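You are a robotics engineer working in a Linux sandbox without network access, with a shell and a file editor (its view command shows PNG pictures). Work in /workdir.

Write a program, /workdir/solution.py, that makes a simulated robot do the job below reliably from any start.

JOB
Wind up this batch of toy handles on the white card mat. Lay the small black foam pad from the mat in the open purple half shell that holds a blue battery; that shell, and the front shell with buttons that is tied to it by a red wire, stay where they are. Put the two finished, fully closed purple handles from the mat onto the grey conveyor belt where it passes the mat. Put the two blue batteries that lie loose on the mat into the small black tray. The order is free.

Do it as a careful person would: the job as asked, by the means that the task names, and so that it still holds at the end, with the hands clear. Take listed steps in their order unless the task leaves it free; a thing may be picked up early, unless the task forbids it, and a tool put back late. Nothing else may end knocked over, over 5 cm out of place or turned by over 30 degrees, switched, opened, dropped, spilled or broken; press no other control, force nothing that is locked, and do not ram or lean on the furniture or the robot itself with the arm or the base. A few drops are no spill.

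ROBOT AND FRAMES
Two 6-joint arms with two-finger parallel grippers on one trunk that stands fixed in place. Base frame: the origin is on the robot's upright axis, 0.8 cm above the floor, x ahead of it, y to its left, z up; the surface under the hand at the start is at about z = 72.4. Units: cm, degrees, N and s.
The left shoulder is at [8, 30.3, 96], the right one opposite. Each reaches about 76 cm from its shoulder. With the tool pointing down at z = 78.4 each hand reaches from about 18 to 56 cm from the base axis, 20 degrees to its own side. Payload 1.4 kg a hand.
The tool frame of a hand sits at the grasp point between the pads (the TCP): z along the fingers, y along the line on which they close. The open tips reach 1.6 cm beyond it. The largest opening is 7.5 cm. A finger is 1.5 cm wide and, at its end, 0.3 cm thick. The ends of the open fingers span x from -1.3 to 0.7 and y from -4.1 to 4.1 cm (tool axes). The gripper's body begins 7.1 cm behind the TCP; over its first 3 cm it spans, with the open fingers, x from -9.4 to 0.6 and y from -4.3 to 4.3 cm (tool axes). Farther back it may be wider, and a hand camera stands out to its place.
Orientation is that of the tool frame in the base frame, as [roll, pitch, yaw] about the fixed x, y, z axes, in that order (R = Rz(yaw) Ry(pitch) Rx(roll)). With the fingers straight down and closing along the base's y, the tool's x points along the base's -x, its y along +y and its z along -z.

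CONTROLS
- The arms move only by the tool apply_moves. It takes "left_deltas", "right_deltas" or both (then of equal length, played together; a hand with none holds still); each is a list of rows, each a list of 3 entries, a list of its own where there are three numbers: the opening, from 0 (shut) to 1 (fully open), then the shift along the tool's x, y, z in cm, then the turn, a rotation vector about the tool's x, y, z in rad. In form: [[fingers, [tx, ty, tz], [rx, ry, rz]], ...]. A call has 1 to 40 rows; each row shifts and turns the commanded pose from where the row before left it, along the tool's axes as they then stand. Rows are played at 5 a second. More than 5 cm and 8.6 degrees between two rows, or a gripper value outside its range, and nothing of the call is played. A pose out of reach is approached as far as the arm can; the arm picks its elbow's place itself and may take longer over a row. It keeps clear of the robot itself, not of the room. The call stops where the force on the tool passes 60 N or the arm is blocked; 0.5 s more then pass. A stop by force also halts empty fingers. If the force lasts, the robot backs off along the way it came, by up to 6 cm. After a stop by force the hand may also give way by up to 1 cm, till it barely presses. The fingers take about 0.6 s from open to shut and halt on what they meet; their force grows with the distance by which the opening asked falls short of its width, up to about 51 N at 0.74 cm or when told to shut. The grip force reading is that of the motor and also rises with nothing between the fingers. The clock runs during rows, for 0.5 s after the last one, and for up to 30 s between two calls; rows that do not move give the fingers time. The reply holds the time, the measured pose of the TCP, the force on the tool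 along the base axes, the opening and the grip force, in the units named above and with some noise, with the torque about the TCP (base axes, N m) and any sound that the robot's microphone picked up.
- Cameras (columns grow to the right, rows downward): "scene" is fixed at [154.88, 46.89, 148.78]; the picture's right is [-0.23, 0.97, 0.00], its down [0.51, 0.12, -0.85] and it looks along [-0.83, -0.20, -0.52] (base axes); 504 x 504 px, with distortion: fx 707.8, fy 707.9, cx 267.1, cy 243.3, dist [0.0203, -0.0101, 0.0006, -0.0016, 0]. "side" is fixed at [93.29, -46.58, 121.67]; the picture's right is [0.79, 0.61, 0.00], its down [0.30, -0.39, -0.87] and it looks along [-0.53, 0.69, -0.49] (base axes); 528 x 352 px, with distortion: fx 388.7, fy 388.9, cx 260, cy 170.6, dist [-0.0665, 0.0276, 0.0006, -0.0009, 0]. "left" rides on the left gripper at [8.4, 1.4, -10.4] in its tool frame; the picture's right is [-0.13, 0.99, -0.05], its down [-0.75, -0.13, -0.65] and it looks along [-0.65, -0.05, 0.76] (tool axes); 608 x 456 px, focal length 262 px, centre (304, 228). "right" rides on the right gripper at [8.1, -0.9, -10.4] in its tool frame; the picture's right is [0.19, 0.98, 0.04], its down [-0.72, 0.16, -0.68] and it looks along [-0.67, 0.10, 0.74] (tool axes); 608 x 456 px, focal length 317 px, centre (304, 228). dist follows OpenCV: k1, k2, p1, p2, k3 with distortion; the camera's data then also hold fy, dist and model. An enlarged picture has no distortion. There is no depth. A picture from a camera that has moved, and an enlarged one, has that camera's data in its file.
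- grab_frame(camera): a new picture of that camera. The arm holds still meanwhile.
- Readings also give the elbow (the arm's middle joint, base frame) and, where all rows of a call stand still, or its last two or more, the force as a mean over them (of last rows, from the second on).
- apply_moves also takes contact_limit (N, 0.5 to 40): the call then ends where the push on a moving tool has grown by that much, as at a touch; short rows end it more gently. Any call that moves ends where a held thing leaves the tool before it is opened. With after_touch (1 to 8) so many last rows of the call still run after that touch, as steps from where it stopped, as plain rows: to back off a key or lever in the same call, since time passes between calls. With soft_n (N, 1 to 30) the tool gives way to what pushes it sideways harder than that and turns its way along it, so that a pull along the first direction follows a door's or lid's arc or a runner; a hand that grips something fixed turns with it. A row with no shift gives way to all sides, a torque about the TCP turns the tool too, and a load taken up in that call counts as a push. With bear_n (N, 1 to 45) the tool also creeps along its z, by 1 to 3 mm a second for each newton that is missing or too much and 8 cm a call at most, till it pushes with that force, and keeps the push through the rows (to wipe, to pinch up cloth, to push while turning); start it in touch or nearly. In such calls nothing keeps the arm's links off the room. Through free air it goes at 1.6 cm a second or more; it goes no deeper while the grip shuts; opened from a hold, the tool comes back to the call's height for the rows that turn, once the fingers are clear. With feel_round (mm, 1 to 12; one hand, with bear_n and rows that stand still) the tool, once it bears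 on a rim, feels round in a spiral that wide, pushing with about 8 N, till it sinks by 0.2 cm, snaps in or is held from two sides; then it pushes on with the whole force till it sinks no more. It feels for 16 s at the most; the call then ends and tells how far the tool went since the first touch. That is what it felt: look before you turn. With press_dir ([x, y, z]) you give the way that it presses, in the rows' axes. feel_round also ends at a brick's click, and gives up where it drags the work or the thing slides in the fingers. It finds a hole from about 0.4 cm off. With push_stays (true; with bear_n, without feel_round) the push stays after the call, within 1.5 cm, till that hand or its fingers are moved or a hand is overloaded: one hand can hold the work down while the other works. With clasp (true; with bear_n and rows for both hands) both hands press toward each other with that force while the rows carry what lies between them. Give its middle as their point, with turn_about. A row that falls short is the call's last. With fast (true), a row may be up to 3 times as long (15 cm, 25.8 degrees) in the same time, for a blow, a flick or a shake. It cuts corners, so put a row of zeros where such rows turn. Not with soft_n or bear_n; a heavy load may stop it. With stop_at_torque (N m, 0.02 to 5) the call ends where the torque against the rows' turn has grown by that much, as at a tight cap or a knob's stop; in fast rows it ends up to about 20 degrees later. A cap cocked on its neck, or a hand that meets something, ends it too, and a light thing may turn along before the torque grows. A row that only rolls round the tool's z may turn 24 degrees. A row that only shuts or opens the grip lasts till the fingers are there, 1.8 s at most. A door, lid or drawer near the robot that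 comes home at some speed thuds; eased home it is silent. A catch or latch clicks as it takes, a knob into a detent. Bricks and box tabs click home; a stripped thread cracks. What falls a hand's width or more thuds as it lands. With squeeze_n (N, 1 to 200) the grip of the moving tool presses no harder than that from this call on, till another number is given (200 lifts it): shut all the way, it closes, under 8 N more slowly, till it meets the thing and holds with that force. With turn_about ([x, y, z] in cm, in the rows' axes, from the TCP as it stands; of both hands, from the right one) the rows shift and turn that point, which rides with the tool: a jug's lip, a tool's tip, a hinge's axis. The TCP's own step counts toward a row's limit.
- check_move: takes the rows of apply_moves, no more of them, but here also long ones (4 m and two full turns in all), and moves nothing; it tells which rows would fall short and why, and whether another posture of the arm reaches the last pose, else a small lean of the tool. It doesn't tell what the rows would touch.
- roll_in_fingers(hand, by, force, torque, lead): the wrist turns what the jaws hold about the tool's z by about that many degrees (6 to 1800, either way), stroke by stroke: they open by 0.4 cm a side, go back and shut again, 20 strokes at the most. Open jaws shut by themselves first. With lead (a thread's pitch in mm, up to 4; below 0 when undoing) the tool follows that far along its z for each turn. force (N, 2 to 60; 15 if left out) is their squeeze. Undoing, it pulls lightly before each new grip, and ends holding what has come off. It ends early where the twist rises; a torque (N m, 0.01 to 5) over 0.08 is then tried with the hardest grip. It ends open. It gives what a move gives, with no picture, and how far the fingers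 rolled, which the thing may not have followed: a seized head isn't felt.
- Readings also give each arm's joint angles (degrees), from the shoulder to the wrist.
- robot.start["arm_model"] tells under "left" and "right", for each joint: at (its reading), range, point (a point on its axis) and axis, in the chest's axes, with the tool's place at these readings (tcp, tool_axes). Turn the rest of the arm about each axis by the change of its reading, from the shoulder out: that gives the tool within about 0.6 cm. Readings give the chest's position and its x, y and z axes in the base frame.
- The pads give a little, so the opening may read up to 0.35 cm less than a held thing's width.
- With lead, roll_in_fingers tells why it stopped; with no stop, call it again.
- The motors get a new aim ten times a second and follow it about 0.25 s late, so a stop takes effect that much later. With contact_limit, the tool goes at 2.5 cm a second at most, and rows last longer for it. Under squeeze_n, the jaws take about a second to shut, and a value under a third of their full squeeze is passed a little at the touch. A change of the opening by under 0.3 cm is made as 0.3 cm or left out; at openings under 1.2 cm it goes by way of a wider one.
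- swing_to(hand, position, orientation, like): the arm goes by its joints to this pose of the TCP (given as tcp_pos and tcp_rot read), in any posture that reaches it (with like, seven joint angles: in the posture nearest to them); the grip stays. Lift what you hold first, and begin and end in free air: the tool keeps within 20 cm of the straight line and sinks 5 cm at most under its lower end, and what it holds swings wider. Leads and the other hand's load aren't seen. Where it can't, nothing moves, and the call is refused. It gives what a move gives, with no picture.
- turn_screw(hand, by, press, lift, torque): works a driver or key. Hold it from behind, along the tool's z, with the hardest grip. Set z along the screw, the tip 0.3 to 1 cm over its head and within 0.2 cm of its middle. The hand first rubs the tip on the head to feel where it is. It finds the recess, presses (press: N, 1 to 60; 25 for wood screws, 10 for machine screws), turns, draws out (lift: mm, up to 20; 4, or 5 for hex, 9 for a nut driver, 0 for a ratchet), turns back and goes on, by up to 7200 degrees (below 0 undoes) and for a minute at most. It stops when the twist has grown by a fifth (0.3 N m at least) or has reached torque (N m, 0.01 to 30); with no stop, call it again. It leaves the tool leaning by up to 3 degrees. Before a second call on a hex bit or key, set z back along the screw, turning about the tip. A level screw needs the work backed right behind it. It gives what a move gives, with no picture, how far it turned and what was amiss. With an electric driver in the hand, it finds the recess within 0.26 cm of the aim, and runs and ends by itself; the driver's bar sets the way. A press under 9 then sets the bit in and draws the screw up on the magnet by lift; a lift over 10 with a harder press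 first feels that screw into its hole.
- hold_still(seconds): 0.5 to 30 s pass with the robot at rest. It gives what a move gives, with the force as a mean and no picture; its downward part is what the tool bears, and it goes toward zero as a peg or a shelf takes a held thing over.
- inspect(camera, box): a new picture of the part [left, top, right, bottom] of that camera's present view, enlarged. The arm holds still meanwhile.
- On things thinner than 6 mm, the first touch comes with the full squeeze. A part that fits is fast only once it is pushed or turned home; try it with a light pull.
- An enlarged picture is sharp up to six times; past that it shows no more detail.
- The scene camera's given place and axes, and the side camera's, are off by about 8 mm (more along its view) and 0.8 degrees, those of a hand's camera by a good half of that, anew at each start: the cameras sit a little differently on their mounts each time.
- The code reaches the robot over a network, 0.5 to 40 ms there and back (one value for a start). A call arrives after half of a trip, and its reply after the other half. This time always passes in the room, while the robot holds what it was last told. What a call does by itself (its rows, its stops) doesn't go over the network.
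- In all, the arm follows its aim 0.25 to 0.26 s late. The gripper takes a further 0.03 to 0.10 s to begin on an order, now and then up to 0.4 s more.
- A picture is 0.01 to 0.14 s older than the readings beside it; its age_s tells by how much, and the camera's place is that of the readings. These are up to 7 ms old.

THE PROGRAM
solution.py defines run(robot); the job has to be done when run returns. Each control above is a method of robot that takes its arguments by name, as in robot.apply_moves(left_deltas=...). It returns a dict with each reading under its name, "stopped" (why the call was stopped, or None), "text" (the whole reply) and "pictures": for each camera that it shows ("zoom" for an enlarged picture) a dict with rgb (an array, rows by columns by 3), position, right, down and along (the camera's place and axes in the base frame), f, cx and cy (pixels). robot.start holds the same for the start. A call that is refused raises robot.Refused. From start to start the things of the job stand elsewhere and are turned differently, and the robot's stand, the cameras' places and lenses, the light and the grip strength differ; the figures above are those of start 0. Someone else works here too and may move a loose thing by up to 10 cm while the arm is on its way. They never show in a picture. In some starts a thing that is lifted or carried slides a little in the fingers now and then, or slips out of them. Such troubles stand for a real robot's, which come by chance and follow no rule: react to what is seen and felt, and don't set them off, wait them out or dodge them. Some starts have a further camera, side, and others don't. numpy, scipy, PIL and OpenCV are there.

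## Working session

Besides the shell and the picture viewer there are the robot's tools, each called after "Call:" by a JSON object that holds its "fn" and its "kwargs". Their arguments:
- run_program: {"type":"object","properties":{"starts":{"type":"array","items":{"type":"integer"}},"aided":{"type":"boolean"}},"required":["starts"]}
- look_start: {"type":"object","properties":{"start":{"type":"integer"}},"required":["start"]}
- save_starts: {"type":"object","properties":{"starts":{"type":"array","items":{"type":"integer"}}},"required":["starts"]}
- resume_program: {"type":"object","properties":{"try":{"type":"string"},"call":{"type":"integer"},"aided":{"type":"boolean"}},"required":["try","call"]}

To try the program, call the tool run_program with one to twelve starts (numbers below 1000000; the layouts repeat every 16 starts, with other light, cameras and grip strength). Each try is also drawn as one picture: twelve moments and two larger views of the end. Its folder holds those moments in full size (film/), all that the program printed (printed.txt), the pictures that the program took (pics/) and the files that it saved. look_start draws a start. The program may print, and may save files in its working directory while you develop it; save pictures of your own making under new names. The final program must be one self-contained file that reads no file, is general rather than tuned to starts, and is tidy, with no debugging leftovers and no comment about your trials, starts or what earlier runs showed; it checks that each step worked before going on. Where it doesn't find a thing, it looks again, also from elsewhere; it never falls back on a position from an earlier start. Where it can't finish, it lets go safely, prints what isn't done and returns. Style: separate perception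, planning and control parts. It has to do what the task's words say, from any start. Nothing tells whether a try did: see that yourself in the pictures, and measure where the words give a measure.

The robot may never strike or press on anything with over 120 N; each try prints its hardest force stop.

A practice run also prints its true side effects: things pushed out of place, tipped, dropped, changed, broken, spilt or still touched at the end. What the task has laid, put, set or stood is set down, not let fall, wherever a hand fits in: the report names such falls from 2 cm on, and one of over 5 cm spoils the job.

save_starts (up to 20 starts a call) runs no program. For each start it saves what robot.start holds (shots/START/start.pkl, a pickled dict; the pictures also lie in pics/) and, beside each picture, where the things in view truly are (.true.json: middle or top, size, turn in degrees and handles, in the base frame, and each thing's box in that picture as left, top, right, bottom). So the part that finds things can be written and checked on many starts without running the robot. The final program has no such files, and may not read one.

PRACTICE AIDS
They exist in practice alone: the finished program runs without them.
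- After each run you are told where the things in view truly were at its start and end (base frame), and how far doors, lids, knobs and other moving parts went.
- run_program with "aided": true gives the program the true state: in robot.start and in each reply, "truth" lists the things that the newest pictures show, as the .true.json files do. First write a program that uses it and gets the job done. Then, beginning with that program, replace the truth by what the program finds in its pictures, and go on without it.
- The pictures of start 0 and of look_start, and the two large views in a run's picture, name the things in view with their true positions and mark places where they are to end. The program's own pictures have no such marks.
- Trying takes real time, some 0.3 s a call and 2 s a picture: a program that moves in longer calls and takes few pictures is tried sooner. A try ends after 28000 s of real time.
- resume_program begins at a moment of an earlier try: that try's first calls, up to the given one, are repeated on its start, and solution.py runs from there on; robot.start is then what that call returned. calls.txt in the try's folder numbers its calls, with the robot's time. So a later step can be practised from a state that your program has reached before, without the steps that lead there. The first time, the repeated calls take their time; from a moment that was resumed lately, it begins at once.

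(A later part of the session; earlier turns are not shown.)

```bash
cd /workdir && cat src/c_calib.py
```

```text
# ======================================================================================
# Perception: where the cameras and hands truly are
# ======================================================================================

def gripper_mask(view, mount, opening):
    """The pixels of a hand camera's view that its own gripper covers."""
    own = replace(view, pose=mount)
    mask = np.zeros(view.usable.shape, np.uint8)
    for finger in finger_corners(opening):
        for k in range(len(finger) - 1):
            fill_hull(mask, own.project(finger[k:k + 2].reshape(-1, 3)), 1)
    body = np.stack(combinations([-9.4, 0.7], [-5.5, 5.5], [-6.0, -16.0]), -1)
    fill_hull(mask, own.project(body), 1)
    return spread(mask, 0.012 * view.lens[0, 0])


def arm_mask(view, kinematics, joints):
    """The pixels of the scene camera's view that an arm covers."""
    points, tool = kinematics.chain(joints)
    points = np.vstack([points, transform(tool, np.array([[5.0, 0, -12], [-5.0, 0, -12], [-2.0, 0, -3]]))])
    mask = np.zeros(view.usable.shape, np.uint8)
    for point in np.linspace(points[:-1], points[1:], 12).reshape(-1, 3):
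        radius = 6.0 * view.lens[0, 0] / np.linalg.norm(point - view.pose[:3, 3])
        cv2.circle(mask, np.clip(view.project(point), -2e4, 2e4).astype(int).tolist(), int(radius), 1, -1)
    return mask > 0


def mount_shift(views, mount, opening):
    """How far a hand camera sits from its given place, by the outline of the dark
    fingers against the backgrounds of several views."""
    own = replace(views[0], pose=mount)
    lightest = blurred(np.max([view.rgb.max(-1) for view in views], axis=0), 0.7)
    corners = finger_corners(opening)
    outline = np.concatenate([corners[:, 3::-1, 0], corners[:, :1, 1], corners[:, :5, 2]], axis=1)
    steps = (np.arange(5)[:, None] + 0.5) / 5

    def contrast(shifts, gap):
        pixels = own.project(outline - shifts[:, None, None])[..., None, :]
        edges = np.diff(pixels, axis=2)
        outward = gap * unit(edges)[..., ::-1] * np.array([[1, -1], [-1, 1]])[:, None, None]
        outside, inside = (sample(lightest, (pixels[:, :, :-1] + steps * edges + side * outward)
                                  .reshape(len(shifts), -1, 2)) for side in (1, -1))
        return np.tanh((outside - inside) / 100).mean(1)

    sideways = np.arange(-1.3, 1.31, 0.08)
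    shifts = np.stack(combinations(sideways, sideways, np.arange(-2.1, 2.2, 0.3)), -1)
    shifts = shifts @ mount[:3, :3].T
    first = shifts[contrast(shifts, 2.0).argmax()]
    return first + climbed(lambda x: contrast((first + x)[None], 0.7)[0], [0.06] * 3, 0.003)


def detail(rgb, seen, scale):
    """The fine print of a flat picture, free of its lighting."""
    grey = np.log(rgb.mean(-1) + 25) * seen
    fine, coarse = (blurred(grey, sigma * scale) / np.maximum(blurred(seen, sigma * scale), 1e-3)
                    for sigma in (0.07, 0.4))
    return np.float32(np.tanh((fine - coarse) / 0.15) * seen)


class MatPrint:
    """The print of the mat as the scene camera sees it: the landmark for the hand cameras."""

    PATCH = 11

    def __init__(self, closeup, mat, white):
        self.raster = Raster(mat.grown(4), 10)
        self.white = white
        self.image, flat = self.prepared(*closeup.flat(self.raster))
        self.flat = flat & (mat.distance(self.raster.points()) < 1.0)
        corners = cv2.goodFeaturesToTrack(self.image, 700, 0.003, 8, blockSize=9,
                                          mask=np.uint8(spread(self.flat, -self.PATCH)))
        self.corners = corners.reshape(-1, 2).astype(int)

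    def prepared(self, rgb, seen):
        colours = Colours(rgb, seen, self.white)
        raised = spread(spread(colours.purple | colours.blue, -4), 7)
        return detail(rgb, seen & ~raised, self.raster.scale), seen & ~raised

    def rough_pairs(self, view):
        """Points of the mat and the view's rays to them, however wrong the view's pose is."""
        wide = Raster(self.raster.area.grown(12), self.raster.scale)
        sift = cv2.SIFT_create(3000)
        found = [sift.detectAndCompute(np.uint8(127 + 127 * image), np.uint8(spread(flat, -4)))
                 for image, flat in ((self.image, self.flat), self.prepared(*view.flat(wide)))]
        (marks, known), (spots, seen) = found
        if min(len(marks), len(spots)) < 10:
            return np.zeros((0, 3)), np.zeros((0, 3))
        pairs = [best for best, second in cv2.BFMatcher().knnMatch(seen, known, k=2)
                 if best.distance < 0.85 * second.distance
                 and abs(wrapped(spots[best.queryIdx].angle - marks[best.trainIdx].angle, 360)) < 30]
        here = np.reshape([marks[pair.trainIdx].pt for pair in pairs], (-1, 2))
        there = np.reshape([spots[pair.queryIdx].pt for pair in pairs], (-1, 2))
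        return self.consistent(self.raster.points(here), wide.points(there), view, 0.3)

    def fine_pairs(self, view, reach):
        """The same, exactly, for a view whose pose puts the print within reach (cm)."""
        image, flat = self.prepared(*view.flat(self.raster))
        reach, half = int(reach * self.raster.scale), self.PATCH
        padded, flat = np.pad(image, reach + half), spread(flat, -half)
        steep = unit(view.pose[:3, 3] - self.raster.points(self.corners))[:, 2] > 0.35
        here, there = [], []
        for col, row in self.corners[steep & flat[self.corners[:, 1], self.corners[:, 0]]]:
            patch = self.image[row - half:row + half + 1, col - half:col + half + 1]
            window = padded[row:row + 2 * (reach + half) + 1, col:col + 2 * (reach + half) + 1]
            likeness = cv2.matchTemplate(window, patch, cv2.TM_CCOEFF_NORMED)
            _, top, _, (x, y) = cv2.minMaxLoc(likeness)
            if top > 0.6 and 0 < x < 2 * reach and 0 < y < 2 * reach:
                before, after = likeness[[y, y - 1], [x - 1, x]], likeness[[y, y + 1], [x + 1, x]]
                between = (after - before) / (2 * (2 * top - before - after) + 1e-6)
                here.append((col, row))
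                there.append(between + (col + x - reach, row + y - reach))
        here, there = (self.raster.points(np.reshape(p, (-1, 2))) for p in (here, there))
        return self.consistent(here, there, view, 0.07 + 0.005 * reach)

    @staticmethod
    def consistent(points, apparent, view, tolerance):
        keep = np.zeros(len(points), bool)
        if len(points) >= 8:
            warp, inliers = cv2.findHomography(apparent[:, :2], points[:, :2], cv2.RANSAC,
                                               tolerance, maxIters=20000)
            if warp is not None:
                keep = inliers.ravel() > 0
        return points[keep], view.rays(apparent[keep])


class Eye:
    """A hand camera: its mount on the tool and the steady errors of the arm that bears it."""

    def __init__(self, kinematics, given_mount):
        self.kinematics, self.given_mount, self.mount = kinematics, given_mount, given_mount
        self.offsets, self.twist = np.zeros(6), np.zeros(3)

    @property
    def true_mount(self):
        return make_pose(turn(self.twist), np.zeros(3)) @ self.mount

    def pose(self, joints):
        return self.kinematics.forward(joints + self.offsets) @ self.true_mount


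class Sighting:
    """A hand camera's view with its joint readings, and its rays to marks of the mat's print."""

    def __init__(self, eye, view, opening):
        self.eye, self.view, self.opening = eye, view, opening
        self.joints = eye.kinematics.inverse(view.pose @ np.linalg.inv(eye.given_mount))[0]
        self.reset()

    def reset(self):
        self.scene_rays = self.rays = np.zeros((0, 3))
        self.view.pose = self.eye.pose(self.joints)
        self.view.usable = np.float32(~gripper_mask(self.view, self.eye.mount, self.opening))

    @property
    def tool(self):
        return self.view.pose @ np.linalg.inv(self.eye.true_mount)

    def misses(self, pose, points, rays):
        """By how many standard errors the rays of a camera at that pose miss the points."""
        return (replace(self.view, pose=pose).rays(points) - rays) / 0.002


class Bench:
    """The common frame of all cameras: the mat, as the scene camera sees it."""

    SLACK = np.repeat([0.2, 0.4 * DEG], 3)      # of a hand camera on a calibrated arm
    DOUBT = np.repeat([8.0, 4.0 * DEG], 3)      # the same before the calibration

    def __init__(self, overview, closeup, mat, white):
        self.given_pose, self.overview, self.closeup = overview.pose, overview, closeup
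        self.mat, self.white = mat, white
        self.print = MatPrint(closeup, mat, white)

    @property
    def z(self):
        return self.mat.centre[2]

    def locate(self, sighting, rough=False):
        """Correct a sighting's pose by the print in it.  Tells whether that worked."""
        doubt = self.DOUBT if rough else self.SLACK
        if rough:
            self.aim(sighting, *self.print.rough_pairs(sighting.view), doubt, 8.0)
        self.aim(sighting, *self.print.fine_pairs(sighting.view, 2.0 if rough else 1.0), doubt, 3.0)
        self.aim(sighting, *self.print.fine_pairs(sighting.view, 0.4), doubt, 2.0)
        return len(sighting.rays) > 0

    def aim(self, sighting, points, rays, doubt, tolerance):
        if len(points) < 10:
            return
        expected = sighting.eye.pose(sighting.joints)
        change = least_squares(
            lambda x: np.r_[x, sighting.misses(nudged(expected, doubt * x), points, rays).ravel()],
            np.zeros(6), loss="soft_l1", f_scale=tolerance, max_nfev=60).x
        pose = nudged(expected, doubt * change)
        good = np.linalg.norm(sighting.misses(pose, points, rays), axis=1) < tolerance
        if good.sum() >= 10 and np.linalg.norm(change) < 7:
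            sighting.view.pose = pose
            sighting.scene_rays, sighting.rays = self.overview.rays(points[good]), rays[good]

    def adjust(self, sightings):
        """Fit the scene camera's pose, the bench's height and the arms' errors together."""
        sightings = [sighting for sighting in sightings if len(sighting.rays)]
        eyes = list(dict.fromkeys(sighting.eye for sighting in sightings))
        ends = np.cumsum([3, 3, 1, 9 * len(eyes)])

        def adopt(x):
            shift, twist, rise, errors, slacks = np.split(x, ends)
            for eye, error in zip(eyes, errors.reshape(-1, 9)):
                eye.offsets, eye.twist = 1.5 * DEG * error[:6], 0.6 * DEG * error[6:]
            change = np.r_[self.given_pose[:3, :3] @ (shift * [0.8, 0.8, 2.0]), 0.8 * DEG * twist]
            return (nudged(self.given_pose, change), self.z + 10 * rise[0],
                    self.SLACK * slacks.reshape(-1, 6))

        def residuals(x):
            pose, z, slacks = adopt(x)
            return np.concatenate([x] + [
                sighting.misses(nudged(sighting.eye.pose(sighting.joints), slack),
                                on_plane(pose, sighting.scene_rays, z), sighting.rays).ravel()
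                for sighting, slack in zip(sightings, slacks)])

        pose, z, _ = adopt(least_squares(residuals, np.zeros(ends[-1] + 6 * len(sightings)),
                                         method="lm", xtol=1e-4, ftol=1e-5).x)
        left, right = on_plane(pose, self.overview.rays(self.mat.at(np.array([10.0, -10.0]))), z)
        along = (left - right) / 20
        self.mat = Box((left + right) / 2, np.arctan2(along[1], along[0]),
                       *np.linalg.norm(along) * np.array([self.mat.length, self.mat.width]))
        self.overview.pose = self.closeup.pose = pose
        self.print = MatPrint(self.closeup, self.mat, self.white)

    def calibrate(self, sightings):
        """Settle the frame, the camera mounts and the arms' errors from a round of views."""
        for eye in {sighting.eye for sighting in sightings}:
            views = [sighting.view for sighting in sightings if sighting.eye is eye]
            eye.mount = shifted(eye.given_mount, mount_shift(views, eye.given_mount, MAX_OPENING))
        for stage in range(3):
            if stage:
                self.adjust(sightings)
            for sighting in sightings:
                sighting.reset()
                self.locate(sighting, rough=not stage)
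```

```bash
cd /workdir && cat src/d_things.py
```

```text
# ======================================================================================
# Perception: the things of the job
# ======================================================================================

def rings(sections, arc=(0, 360)):
    """Points on a round body.  A section is its place along the axis, height and radius."""
    angles = np.radians(np.arange(arc[0], arc[1] + 1, 30))
    return np.array([[along, radius * np.cos(angle), height + radius * np.sin(angle)]
                     for along, height, radius in sections for angle in angles])


def slab(length, width, height):
    return np.stack(combinations([-length / 2, length / 2], [-width / 2, width / 2], [height]), -1)


def blue_evidence(colours):
    blue = spread(spread(colours.blue, 1), -1)
    return np.where(blue, 1.0, colours.purple - 1.0)


def purple_evidence(colours):
    body = ndimage.binary_fill_holes(spread(spread(colours.purple, 1), -1))
    return np.where(body, 1.0, colours.blue - 1.0)


def black_evidence(colours):
    tint = np.maximum(np.abs(colours.greenish) / 0.075, np.abs(colours.bluish) / 0.25)
    return np.clip(np.minimum(2 - 2 * tint, (125 - colours.grey) / 20), -1, 1)


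@dataclass(eq=False)
class Kind:
    """A kind of thing: the corners of its shape, and which colours speak for it (1)
    or against it (-1)."""
    name: str
    shape: np.ndarray
    evidence: object

    def placed(self, centre, yaw, scale):
        return Thing(centre, yaw, *scale * np.ptp(self.shape, axis=0), self)


@dataclass(eq=False)
class Thing(Box):
    kind: Kind = None

    def points(self):
        scale = [self.length, self.width, self.height] / np.ptp(self.kind.shape, axis=0)
        return self.at(*(self.kind.shape * scale).T)

    def moved(self, along, across, swing):
        """Shifted, and turned so that its ends swing by that much."""
        return replace(self, centre=self.at(along, across), yaw=self.yaw + 2 * swing / self.length)


BODY = [(-8.2, 1.15, 1.15), (3.9, 1.75, 1.75), (8.2, 1.95, 1.15)]
HANDLE = Kind("handle", rings(BODY), purple_evidence)
OPEN_SHELL = Kind("open shell", rings(BODY, (180, 360)), purple_evidence)
FRONT_SHELL = Kind("front shell", rings([(x, 0, r + 0.1) for x, _, r in BODY], (0, 180)),
                   purple_evidence)
BATTERY = Kind("battery", rings([(-2.4, 0.65, 0.65), (2.4, 0.65, 0.65)]), blue_evidence)
TRAY = Kind("tray", np.vstack([slab(10.6, 4.8, 0), slab(11.8, 5.9, 1.6)]), black_evidence)
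PAD = Kind("foam pad", np.vstack([slab(3.3, 1.3, 0), slab(3.3, 1.3, 1.0)]), black_evidence)


class Silhouettes:
    """What several views say about one kind of thing near one place."""

    def __init__(self, views, white, thing, others=()):
        self.raster = Raster(Box(thing.centre, thing.yaw + np.pi / 2, thing.width, thing.length)
                             .grown(2.5 + 1.5 * thing.height), 10)
        self.layers = []
        for view in views:
            camera = view.pose[:3, 3]
            colours = Colours(*view.flat(self.raster), white)
            seen = np.uint8(colours.seen & steep(view, self.raster))
            for other in others:
                if other.distance(thing.centre) > 0 or other.length < thing.length:
                    fill_hull(seen, self.raster.cast(camera, other.points()), 0)
            maps = np.stack([thing.kind.evidence(colours) * seen, seen, np.ones_like(seen)], -1)
            if seen.any():
                self.layers.append((camera, np.float32(np.cumsum(maps, axis=1) - maps / 2)))

    def sums(self, thing):
        """For each view: the evidence, the seen area and the whole area in the thing's outline."""
        sums, points = np.zeros((len(self.layers), 3)), thing.points()
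        for k, (camera, table) in enumerate(self.layers):
            hull = cv2.convexHull(np.float32(self.raster.cast(camera, points)))[:, 0]
            edges = np.roll(hull, -1, axis=0) - hull
            places = hull[:, None] + edges[:, None] * (np.arange(24)[:, None] + 0.5) / 24
            sums[k] = edges[:, 1] @ sample(table, np.clip(places, 0, np.array(self.raster.size) - 1)).mean(1)
        return sums / self.raster.scale ** 2

    def support(self, thing):
        """The share of the thing's seen outline that has its colour, and how many views'
        worth of it is seen."""
        evidence, seen, area = self.sums(thing).T
        return 0.5 + 0.5 * evidence.sum() / max(seen.sum(), 1e-3), (seen / np.maximum(area, 1)).sum()

    def fitted(self, thing, give=0.0):
        """The thing where it fits best; its size may give by that share."""
        def changed(x):
            scale = 1 + give * np.tanh(x[3:].sum())
            return replace(thing.moved(*x[:3]), length=scale * thing.length,
                           width=scale * thing.width, height=scale * thing.height)

        return changed(climbed(lambda x: self.sums(changed(x))[:, 0].sum() - 0.1 * x @ x,
                               [0.5] * (4 if give else 3), 0.02))


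class PadEdges:
    """The pad is as black as the print that it may lie on, so it is known by its sharp
    edges with plain, dark faces between them."""

    EDGES = np.array([(a, a | bit) for a in range(8) for bit in (1, 2, 4) if not a & bit])

    def __init__(self, views, pad):
        self.raster = Raster(Box(pad.centre, 0.0, 12, 12), 20)
        near = pad.distance(self.raster.points()) < 1.5
        self.layers = []
        for view in views:
            rgb, seen = view.flat(self.raster)
            if (seen & steep(view, self.raster))[near].mean() > 0.9:
                shade = np.log(rgb.max(-1) + 10)
                black = min(np.percentile(shade[near], 60),
                            np.log(0.4 * np.percentile(view.rgb[::8, ::8], 98) + 10))
                dark = blurred(np.minimum(shade, black + 0.5), 1.0)
                flaws = (np.tanh(np.hypot(*np.gradient(blurred(dark, 1.0))) / 0.03) ** 2
                         + 3 * np.clip((shade - black - 0.45) / 0.3, 0, 1))
                self.layers.append((view.pose[:3, 3], dark, np.float32(flaws)))

    def scores(self, pad, shifts=np.zeros((1, 3)), gap=1.5):
        """How well the views show the pad, up to 1, at each of the shifts."""
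        offsets = shifts[:, None, :2] * self.raster.scale
        edges = pad.corners()[self.EDGES]
        middles = pad.local(edges.mean(1)) - pad.height / 2 * UP
        along, across = combinations(np.linspace(-0.4, 0.4, 8), [-0.27, 0, 0.27])
        faces = pad.at(along * pad.length, across * pad.width, pad.height)
        sides, ends, flawed = np.zeros((3, len(shifts)))
        for camera, dark, flaws in self.layers:
            towards = pad.local(camera) - pad.height / 2 * UP - middles
            visible = (np.round(middles, 3) * towards > 0).any(1)
            long = np.ptp(self.EDGES[visible], axis=1) == 4
            first, last = self.raster.cast(camera, edges[visible]).transpose(1, 0, 2)[:, :, None]
            places = first + (last - first) * np.linspace(0.1, 0.9, 8)[:, None]
            normals = gap * unit(last - first)[..., ::-1] * [1, -1]
            one, other = (sample(dark, offsets + (places + side * normals).reshape(-1, 2))
                          for side in (1, -1))
            steps = np.abs(np.tanh((one - other) / 0.07).reshape(len(shifts), -1, 8).mean(-1))
            sides += steps[:, long].mean(1)
            ends += np.average(steps, axis=1, weights=np.linalg.norm(last - first, axis=(1, 2)) * ~long)
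            flawed += sample(flaws, offsets + self.raster.cast(camera, faces)).mean(1)
        return (np.minimum(sides, ends) - flawed) / max(len(self.layers), 1)

    def searched(self, pad, reach, yaws):
        steps = np.arange(-reach, reach + 0.01, 0.12)
        shifts = np.stack(combinations(steps, steps, [0.0]), -1)
        scores = np.array([self.scores(replace(pad, yaw=yaw), shifts, 2.5) for yaw in yaws])
        yaw, shift = np.unravel_index(scores.argmax(), scores.shape)
        pad = replace(pad, centre=pad.centre + shifts[shift], yaw=yaws[yaw])

        def changed(x):
            return replace(pad.moved(*x[:3]), width=pad.width + 0.35 * np.tanh(3 * x[3]),
                           height=pad.height + 0.35 * np.tanh(3 * x[4]))

        pad = changed(climbed(lambda x: self.scores(changed(x))[0], [0.1] * 5, 0.01))
        return pad, self.scores(pad)[0]


def steep(view, raster):
    """Where a view looks down steeply enough to tell places."""
    return unit(view.pose[:3, 3] - raster.points())[..., 2] > 0.4


@dataclass
class Layout:
    """What lies where on the bench."""
    mat: Box
    belt: Box
    things: list

    def all(self, kind):
        return [thing for thing in self.things if thing.kind is kind]

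    def one(self, kind):
        return next(iter(self.all(kind)), None)

    def without(self, *gone):
        return replace(self, things=[thing for thing in self.things
                                     if not any(thing is other for other in gone)])


class Finder:
    """Finds the things of the job in a set of located views."""

    def __init__(self, bench, views):
        self.mat, self.white, self.views = bench.mat, bench.white, views
        self.scale = bench.mat.width / MAT_WIDTH

    def layout(self):
        things = self.purple_things()
        things += self.batteries(things)
        things += self.trays(things) + self.pads(things)
        return Layout(self.mat, self.belt(), things)

    def tracked(self, thing, others):
        """The thing as the views show it near its known place, or None if it isn't there."""
        if thing.kind is PAD and thing.centre[2] < self.mat.centre[2] + 0.1:
            found, score = PadEdges(self.views, thing).searched(thing, 0.48, [thing.yaw])
            DBG('track pad', round(score, 2), thing.local(found.centre))
            return thing.put(found.pose) if score > 0.3 else None
        shown = Silhouettes(self.views, self.white, thing, others)
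        found = shown.fitted(thing)
        share, seen = shown.support(found)
        DBG('track', thing.kind.name, round(share, 2), round(seen, 2), thing.local(found.centre), round((found.yaw-thing.yaw)/DEG))
        moved = np.linalg.norm(found.corners() - thing.corners(), axis=1).max()
        return found if share > 0.72 and seen > 0.25 and moved < 2.0 else None

    def fused(self, raster, evidence):
        """The mean evidence of the views on a raster."""
        total, count = 0.0, 0.3
        for view in self.views:
            colours = Colours(*view.flat(raster), self.white)
            seen = colours.seen & steep(view, raster)
            total, count = total + evidence(colours) * seen, count + seen
        return total / count

    def candidates(self, kind, raster, evidence, allowed, least, count, layers=((0.0, 1.0),)):
        """Places where the evidence has the outline of a kind, the best first."""
        points, evidence, allowed = raster.points(), evidence.copy(), allowed.copy()
        model = kind.placed(self.mat.centre, 0.0, self.scale)
        size = (0.95 * model.length, 0.85 * model.width)
        for _ in range(count):
            box, score = best_box(raster, evidence, [size], np.arange(0, np.pi, min(1.4 / size[0], 0.3)),
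                                  layers, allowed)
            if score < least * size[0] * size[1]:
                return
            yield replace(model, centre=box.lifted_to(self.mat.centre[2]).centre, yaw=box.yaw)
            distance = box.distance(points)
            evidence[distance < 0.3], allowed[distance < 0.3] = evidence.min(), False

    def purple_things(self):
        """The open shell by the battery in it, the front shell beside it, and the handles."""
        zone = Box(self.mat.at(-4, -4, 1.3 * self.scale), self.mat.yaw,
                   self.mat.length + 10, self.mat.width + 22)
        raster = Raster(zone.grown(9), 3)
        blue = self.fused(raster, lambda colours: colours.blue)
        evidence = np.minimum(self.fused(raster, purple_evidence) + blue, 1)
        bars = list(self.candidates(HANDLE, raster, evidence, zone.distance(raster.points()) < 0, 0.3, 7))
        filled = [bar for bar in bars
                  if blue[bar.distance(raster.points()) < -0.2].sum() > 2.0 * raster.scale ** 2]
        shell = min((bar for bar in filled if self.mat.distance(bar.centre) < 0), default=None,
                    key=lambda bar: self.mat.distance(bar.centre))
        bars = [bar for bar in bars if bar not in filled]
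        if shell is not None:
            front = min(bars, key=lambda bar: np.linalg.norm(bar.centre - shell.centre), default=None)
            if front is not None and np.linalg.norm(front.centre - shell.centre) < 8:
                bars[bars.index(front)] = FRONT_SHELL.placed(front.centre, front.yaw, self.scale)
            bars.append(OPEN_SHELL.placed(shell.centre, shell.yaw, self.scale))
        for k, bar in enumerate(bars):
            shown = Silhouettes(self.views, self.white, bar, bars[:k] + bars[k + 1:])
            bars[k] = max((shown.fitted(replace(bar, yaw=bar.yaw + half), 0.08) for half in (0, np.pi)),
                          key=lambda fit: shown.sums(fit)[:, 0].sum())
        return bars

    def confirmed(self, candidates, others, least):
        for thing in candidates:
            shown = Silhouettes(self.views, self.white, thing, others)
            thing = shown.fitted(thing, 0.08)
            share, seen = shown.support(thing)
            if share > least and seen > 0.5:
                yield thing

    def batteries(self, others):
        raster = Raster(self.mat.grown(22).lifted_to(self.mat.centre[2] + 0.7), 4)
        allowed = np.ones(raster.size[::-1], bool)
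        for other in others:
            allowed &= other.distance(raster.points()) > -0.2
        allowed &= self.mat.local(raster.points())[..., 0] < self.mat.length / 2
        found = self.candidates(BATTERY, raster, self.fused(raster, blue_evidence), allowed, 0.1, 5)
        return list(self.confirmed(found, [], 0.65))

    def trays(self, others):
        raster = Raster(self.mat.grown(28).lifted_to(self.mat.centre[2] + 1.0), 2)
        distance = self.mat.distance(raster.points())
        evidence = self.fused(raster, lambda colours: np.maximum(black_evidence(colours),
                                                                 2.0 * colours.blue - 1))
        found = self.candidates(TRAY, raster, np.where(distance > 0, evidence, -1),
                                (distance > 1) & (distance < 20), 0.7, 1,
                                ((0.0, 1.0), (1.0, 1.0), (2.3, -1.0)))
        return list(self.confirmed(found, others, 0.65))

    def pads(self, others):
        raster = Raster(self.mat.grown(-0.5).lifted_to(self.mat.centre[2] + 0.3), 6)
        disc = cv2.getStructuringElement(cv2.MORPH_ELLIPSE, (19, 19))

        def darkness(colours):
            """Small spots that are black on white, or blacker than the black print."""
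            if colours.seen.sum() < 100:
                return 0.0
            shade = np.float32(np.log(colours.grey))
            white = np.percentile(shade[colours.seen], 97)
            black = np.median(np.append(shade[colours.seen & (shade < white - 0.7)], white - 1.3))
            on_white, on_black = (cv2.morphologyEx(np.minimum(shade, np.float32(most)),
                                                   cv2.MORPH_BLACKHAT, disc) for most in (white, black))
            return np.clip(np.maximum((on_white - 0.9) / 0.3, on_black / 0.35), 0, 1)

        allowed = np.ones(raster.size[::-1], bool)
        evidence = self.fused(raster, darkness)
        for other in others:
            evidence[other.distance(raster.points()) < 0.3 * other.height] = 0
        streaks = [next(box_sums(raster, evidence, yaw, [(11, 0.5)])) / 5.5
                   for yaw in np.arange(0, 180, 6) * DEG]
        evidence = np.maximum(evidence - 1.3 * np.max(streaks, axis=0), 0)
        fits = [PadEdges(self.views, pad).searched(pad, 1.2, np.arange(0, 180, 6) * DEG)
                for pad in self.candidates(PAD, raster, evidence, allowed, 0.01, 8)]
        return [pad for pad, score in sorted(fits, key=lambda fit: fit[1])[-1:] if score > 0.52]

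    def belt(self):
        """The stretch of the belt along the mat, from its near edge on."""
        raster = Raster(self.mat.grown(16), 3)
        evidence = self.fused(raster, lambda colours: np.where(
            (colours.cool + colours.bluish > 0.08) & (colours.bluish > 0) & (colours.bluish < 0.25)
            & (colours.grey > 65), 1.0, spread(colours.purple, 2) - 1.0))
        along, across = combinations(np.linspace(-0.75, 0.5, 60) * self.mat.length,
                                     np.linspace(-2.75, 2.75, 12))
        edges = [Box(self.mat.at(0, -self.mat.width / 2 - gap), self.mat.yaw + skew, 0, 0)
                 for gap, skew in zip(*combinations(np.arange(-2, 10, 0.25), np.arange(-12, 13) * DEG))]
        steps = [np.mean(raster.sample(evidence, edge.at(along, across)) * -np.sign(across))
                 for edge in edges]
        edge, width = edges[np.argmax(steps)], 0.7 * self.mat.width
        return Box(edge.at(0, -width / 2, -0.2), edge.yaw, self.mat.length, width) if max(steps) > 0.15 else None
```

```bash
cd /workdir && cat src/e_plan.py
```

```text
# ======================================================================================
# Planning
# ======================================================================================

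CLUTTER_HEIGHT = 6.2    # allowed for whatever stands beside the mat
TRAVEL_HEIGHT = 8.5     # of the lowest part of an empty hand on its way
HOVER_HEIGHT = 5.0      # of the fingertips over a thing, before and after a grip
JOINT_MARGIN = 2.5 * DEG
OUT_OF_QUESTION = 1e3   # a cost


@dataclass
class Handling:
    """How a kind of thing is gripped."""
    axis: float         # height of the gripped axis, as a share of the thing's
    waist: float        # width at the grip, as a share of the thing's
    floor: float        # least height of the fingertips over the bench
    depths: tuple       # least and best reach of the fingertips beyond the axis
    leans: tuple        # greatest lean of the tool round the thing's axis and along it (degrees)
    roll: int           # how far the thing may be rolled on its way, for the sake of reach
    release: float      # how far each finger opens to let go
    room: float         # clearance that is comfortable
    squeeze: float


HANDLING = {
    BATTERY: Handling(0.5, 1.0, 0.15, (0.15, 0.55), (16, 32), 0, 0.25, 1.0, 18),
    HANDLE: Handling(0.44, 0.9, 0.2, (0.25, 1.0), (28, 32), 28, 0.45, 2.2, 35),
    PAD: Handling(0.5, 1.0, 0.3, (-0.05, 0.25), (8, 32), 0, 0.15, 1.0, 5),
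}


def hand_points(opening):
    """Points on the fingers, the gripper's body, its camera and the wrist, in the tool frame."""
    parts = [([-9.4, -4.5, 0.7], [-5.5, 0, 5.5], [-7.1]), ([7.5, 10.8], [-2.6, 2.6], [-9.8, -13]),
             ([-12.0], [-3.0, 3.0], [-13.0, -20.0])]
    return np.vstack([finger_corners(opening).reshape(-1, 3)]
                     + [np.stack(combinations(*part), -1) for part in parts])


def outline_points(thing):
    """Points round the foot of a thing, in its own frame."""
    along, across = combinations(np.linspace(-0.5, 0.5, 9), [-0.5, 0.5])
    return np.stack([along * thing.length, across * thing.width, 0 * along], -1)


def gap_to(box, points):
    return np.maximum(box.distance(points), points[..., 2] - box.centre[2] - box.height)


def clearance(layout, points, holder=None):
    """How far sets of points stay from all that is on the bench; they may enter the holder."""
    mat, height = layout.mat, points[..., 2] - layout.mat.centre[2]
    free = [Box(mat.at(-2.0), mat.yaw, mat.length + 3, mat.width + 24)]
    if layout.belt is not None:
        free.append(replace(layout.belt, centre=layout.belt.at(-10), length=layout.belt.length + 20))
    for tray in layout.all(TRAY):
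        free += [replace(tray.grown(1.5), centre=tray.centre + step * unit(mat.centre - tray.centre))
                 for step in (0, 4, 8)]
    gaps = [np.max([height - CLUTTER_HEIGHT] + [-area.distance(points) for area in free], axis=0)]
    gaps += [gap_to(thing, points) for thing in layout.without(holder).things]
    if holder is not None and holder.kind is TRAY:
        gaps.append(np.maximum(0.25 * height - 0.65 - holder.distance(points), height - holder.height))
    return np.min(gaps, axis=0).min(-1)


def shortfall(value, least, enough):
    """A cost that grows from 0 at enough to 1 at the least, and rules out anything less."""
    share = np.maximum(enough - value, 0) / (enough - least)
    return share ** 2 + OUT_OF_QUESTION * (share > 1)


def is_done(layout, thing):
    """Whether a thing lies where the job wants it."""
    if thing.kind is HANDLE:
        ends = thing.at(np.array([-0.5, 0.5]) * thing.length)
        return layout.belt is not None and layout.belt.distance(ends).max() < -0.45 * thing.width
    holder = holder_for(layout, thing.kind)
    return holder is not None and holder.distance(thing.centre) < -0.2 * holder.width


def holder_for(layout, kind):
    return layout.one({BATTERY: TRAY, PAD: OPEN_SHELL}.get(kind))


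def goals_for(layout, thing):
    """Poses in which a thing may be set down, and a cost for each."""
    holder = holder_for(layout, thing.kind)
    if thing.kind is HANDLE:
        holder = layout.belt
        along, inside, yaw, half = combinations(
            np.arange(-0.4, 0.3, 0.04) * holder.length, [1.6, 2.4, 3.4, 5.0, 8.0, 10.5],
            np.array([-40, -15, 0, 15, 40]) * DEG, [0, np.pi])
        reach = (np.abs(np.sin(yaw)) * thing.length + np.cos(yaw) * thing.width) / 2
        places, yaw = holder.at(along, holder.width / 2 - inside - reach), yaw + half
        costs = (3 * shortfall(inside, 1.0, 5.0)
                 + 2 * shortfall((holder.length - thing.length) / 2 - abs(along), -4.0, 3.0))
    elif thing.kind is BATTERY:
        along, across, yaw, half = combinations(np.linspace(-0.22, 0.22, 11), np.linspace(-0.16, 0.16, 5),
                                                np.arange(-36, 37, 12) * DEG, [0, np.pi])
        places, yaw = holder.at(along * holder.length, across * holder.width, 0.1), yaw + half
        costs = 0 * yaw
    else:
        yaw = np.array([0, np.pi])
        places, costs = holder.at(np.full(2, -0.275 * holder.length), 0, 0.5 * holder.height), 0 * yaw
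    keep = costs < OUT_OF_QUESTION
    return make_pose(turn((holder.yaw + yaw[keep, None]) * UP), places[keep]), costs[keep]


def grips_for(thing, opening):
    """Ways to grip a thing, in its frame: the tool's poses as it takes it and as it lets go,
    the ways back out from these, and their costs."""
    rule = HANDLING[thing.kind]
    lean, roll, pitch, half = combinations(
        np.arange(-rule.leans[0], rule.leans[0] + 1, 4), np.arange(0, rule.roll + 1, 7),
        np.arange(-rule.leans[1], rule.leans[1] + 1, 8), [0, np.pi])
    leans = np.stack([lean, lean + np.sign(lean) * roll])[..., None] * DEG
    upright = turn(half[:, None] * UP) @ turn((np.pi + leans) * [1, 0, 0])
    axes = upright @ turn(pitch[:, None] * [0, DEG, 0])
    hand = hand_points(opening) - TIP_REACH * UP
    axis, sink = rule.axis * thing.height, -axes[..., 2, 2]
    heights = axis + axes[0, :, 2] @ hand.T
    depth = np.minimum((heights.min(1) - rule.floor) / sink[0], rule.depths[1])
    lowest = axis + (axes[1, :, 2] @ (hand_points(release_width(thing)) - TIP_REACH * UP).T).min(1)
    fall = np.maximum(0.1 - (lowest - depth * sink[1]), 0)
    grips = make_pose(axes, axis * UP + axes[..., 2] * (depth - TIP_REACH)[:, None])
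    grips[1, :, 2, 3] += fall
    body = transform(grips, hand_points(opening)[hand[:, 2] < -5.5])[..., 2].min((0, 2))
    costs = ((lean / rule.leans[0]) ** 2 + (pitch / rule.leans[1]) ** 2 + roll / 12 + 2 * fall
             + shortfall(depth, *rule.depths) + shortfall(body, 1.2, 3.0))
    keep = (costs < OUT_OF_QUESTION) & ((roll == 0) | (abs(lean) >= 12))
    return grips[:, keep], (upright[..., 2] / upright[..., 2:, 2])[:, keep], costs[keep]


def waist(thing):
    return HANDLING[thing.kind].waist * thing.width


def release_width(thing):
    return waist(thing) + 2 * HANDLING[thing.kind].release


@dataclass
class Stop:
    """One end of a transfer: the thing as it lies there, and in its frame the tool's pose
    and its way out."""
    thing: Thing
    grip: np.ndarray
    way_out: np.ndarray

    def tool(self, out=0.0):
        """The tool's pose, drawn back by a height."""
        return self.thing.pose @ shifted(self.grip, out * self.way_out)


@dataclass
class Transfer:
    """One way to move a thing."""
    side: str
    take: Stop
    leave: Stop
    opening: float
    cost: float

    def room_needed(self):
        """Points on the hand and the thing as it is let go."""
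        thing = self.leave.thing
        return np.vstack([transform(self.leave.tool(), hand_points(release_width(thing))),
                          transform(thing.pose, outline_points(thing))])


class Planner:
    """Chooses grips, places and paths.  Its poses are true ones, in the bench's frame."""

    def __init__(self, eyes):
        self.eyes = eyes

    def joints(self, side, poses):
        """The joint readings at true poses, and their margin to the limits."""
        return self.eyes[side].kinematics.inverse(poses, self.eyes[side].offsets)

    def options(self, layout, thing, sides):
        """Ways to move a thing, the cheapest first."""
        rule, holder, rest = HANDLING[thing.kind], holder_for(layout, thing.kind), layout.without(thing)
        source = holder if holder is not None and holder.distance(thing.centre) < 0 else None
        goals, goal_costs = goals_for(layout, thing)
        room = clearance(rest, transform(goals, outline_points(thing)), holder)
        goals, goal_costs, room = goals[room > 0], goal_costs[room > 0], room[room > 0]
        results = [thing.put(goal) for goal in goals]
        options = []
        for side, (gap, gap_cost) in product(sides, ((0.85, 0.0), (0.5, 1.2))):
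            opening = waist(thing) + 2 * gap
            grips, ways_out, costs = grips_for(thing, opening)
            stages = np.stack([grips, shifted(grips, HOVER_HEIGHT * ways_out)], axis=1)
            joints, margin = self.joints(side, thing.pose @ stages[0])
            gaps = clearance(rest, transform(thing.pose @ stages[0], hand_points(opening)), source)
            costs = (costs + gap_cost + shortfall(margin.min(0), JOINT_MARGIN, 8 * DEG)
                     + 4 * shortfall(gaps.min(0), -0.2, rule.room))
            good = np.flatnonzero(costs < OUT_OF_QUESTION)
            if not len(good) or not len(goals):
                continue
            ends, margin = self.joints(side, goals[:, None, None] @ stages[1][:, good])
            totals = (costs[good] + goal_costs[:, None] + shortfall(margin.min(1), JOINT_MARGIN, 8 * DEG)
                      + 0.2 * np.abs(ends[:, 0, :, 5] - joints[0, good, 5]))
            goal, rank = combinations(np.arange(len(goals)), [k for k in (0, 1, 3, 8, 20) if k < len(good)])
            column = np.argsort(totals, axis=1)[goal, rank]
            hands = transform(goals[goal] @ grips[1, good[column]], hand_points(release_width(thing)))
            gaps = np.minimum(clearance(rest, hands, holder), room[goal])
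            totals = totals[goal, column] + 4 * shortfall(gaps, 0.0, rule.room)
            options += [Transfer(side, Stop(thing, grips[0, k], ways_out[0, k]),
                                 Stop(results[g], grips[1, k], ways_out[1, k]), opening, total)
                        for g, k, total in zip(goal, good[column], totals) if total < OUT_OF_QUESTION]
        return sorted(options, key=lambda option: option.cost)

    def transfer(self, layout, thing, follower, sides):
        """The best way to move a thing that leaves room for the next one of its kind."""
        options = self.options(layout, thing, sides)
        later = best_per_goal(self.options(layout.without(thing), follower, sides)) if follower else []
        if later:
            points = np.array([option.room_needed() for option in later])
            points = points[:, points[..., 2].min(0) < layout.mat.centre[2] + thing.height + 1]
            costs = np.array([option.cost for option in later])
            options = best_per_goal(options)[:300]
            for option in options:
                gaps = gap_to(option.leave.thing, points).min(1)
                option.cost += (costs + 4 * shortfall(gaps, 0.0, HANDLING[thing.kind].room)).min()
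        carried = []
        for option in sorted(options, key=lambda option: option.cost)[:40]:
            path = self.carry(layout, option)
            if path is not None:
                option.cost += 0.3 * (path[0] - option.take.tool())[2, 3]
                carried.append(option)
        return min(carried, key=lambda option: option.cost, default=None)

    def carry(self, layout, transfer):
        """The lowest path that takes the gripped thing, level, from over its place to over its goal."""
        side, take, leave, thing = transfer.side, transfer.take, transfer.leave, transfer.take.thing
        change = np.diff(self.joints(side, np.array([take.tool(), leave.tool()]))[0], axis=0)[0]
        swing = change[0] - change[5]
        swing += wrapped(leave.thing.yaw - thing.yaw - swing)
        share = np.linspace(0, 1, 25)[:, None]
        places = make_pose(turn((thing.yaw + share * swing) * UP),
                           thing.centre + share * (leave.thing.centre - thing.centre) * [1, 1, 0])
        level = places @ between(take.grip, leave.grip, share)
        points = np.vstack([hand_points(waist(thing)),
                            transform(np.linalg.inv(take.grip), outline_points(thing))])
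        for lift in np.arange(4.0 if thing.kind is PAD else 2.5, 9.0, 0.5):
            path = self.reachable(side, shifted(level, lift * UP))
            if (self.joints(side, path)[1].min() > 0
                    and clearance(layout.without(thing), transform(path[1:], points)).min() > 1.0):
                return path
        return None

    def reachable(self, side, poses):
        """The poses, drawn towards the arm's base as far as is needed to reach them."""
        inward = unit((self.eyes[side].kinematics.base - poses[:, :3, 3]) * [1, 1, 0])
        drawn = shifted(poses, np.arange(0, 8, 0.25)[:, None, None] * inward)
        margin = np.minimum(self.joints(side, drawn)[1], 0.8 * JOINT_MARGIN)
        return drawn[margin.argmax(0), np.arange(len(poses))]

    def travel(self, side, start, end, floor):
        """A path for the empty hand: up, across by the joints with all of it above a floor, down."""
        def raised(poses):
            lowest = transform(poses, hand_points(MAX_OPENING))[..., 2].min(-1)
            return self.reachable(side, shifted(poses, np.maximum(floor - lowest, 0)[:, None] * UP))

        kinematics = self.eyes[side].kinematics
        first, last = kinematics.inverse(raised(np.array([start, end])))[0]
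        across = [kinematics.forward(joints) for joints in np.linspace(first, last, 24)]
        return [*raised(np.array(across)), end]

    def look(self, side, target, height, roll):
        """A pose from which the hand's camera sees a place, or None if that is too far off."""
        offset = target - self.eyes[side].kinematics.base
        azimuth = np.arctan2(offset[1], offset[0])
        upright = turn((azimuth + np.pi - roll) * UP) @ turn([np.pi, 0, 0])
        strain = np.linspace(0, 1, 41)[:, None]
        poses = make_pose(turn(-35 * DEG * strain * heading(azimuth + np.pi / 2)) @ upright,
                          target + height * UP - 18 * strain * heading(azimuth))
        return next(iter(poses[self.joints(side, poses)[1] > 2 * JOINT_MARGIN]), None)


def best_per_goal(options):
    return list({option.leave.thing: option for option in reversed(options)}.values())
```

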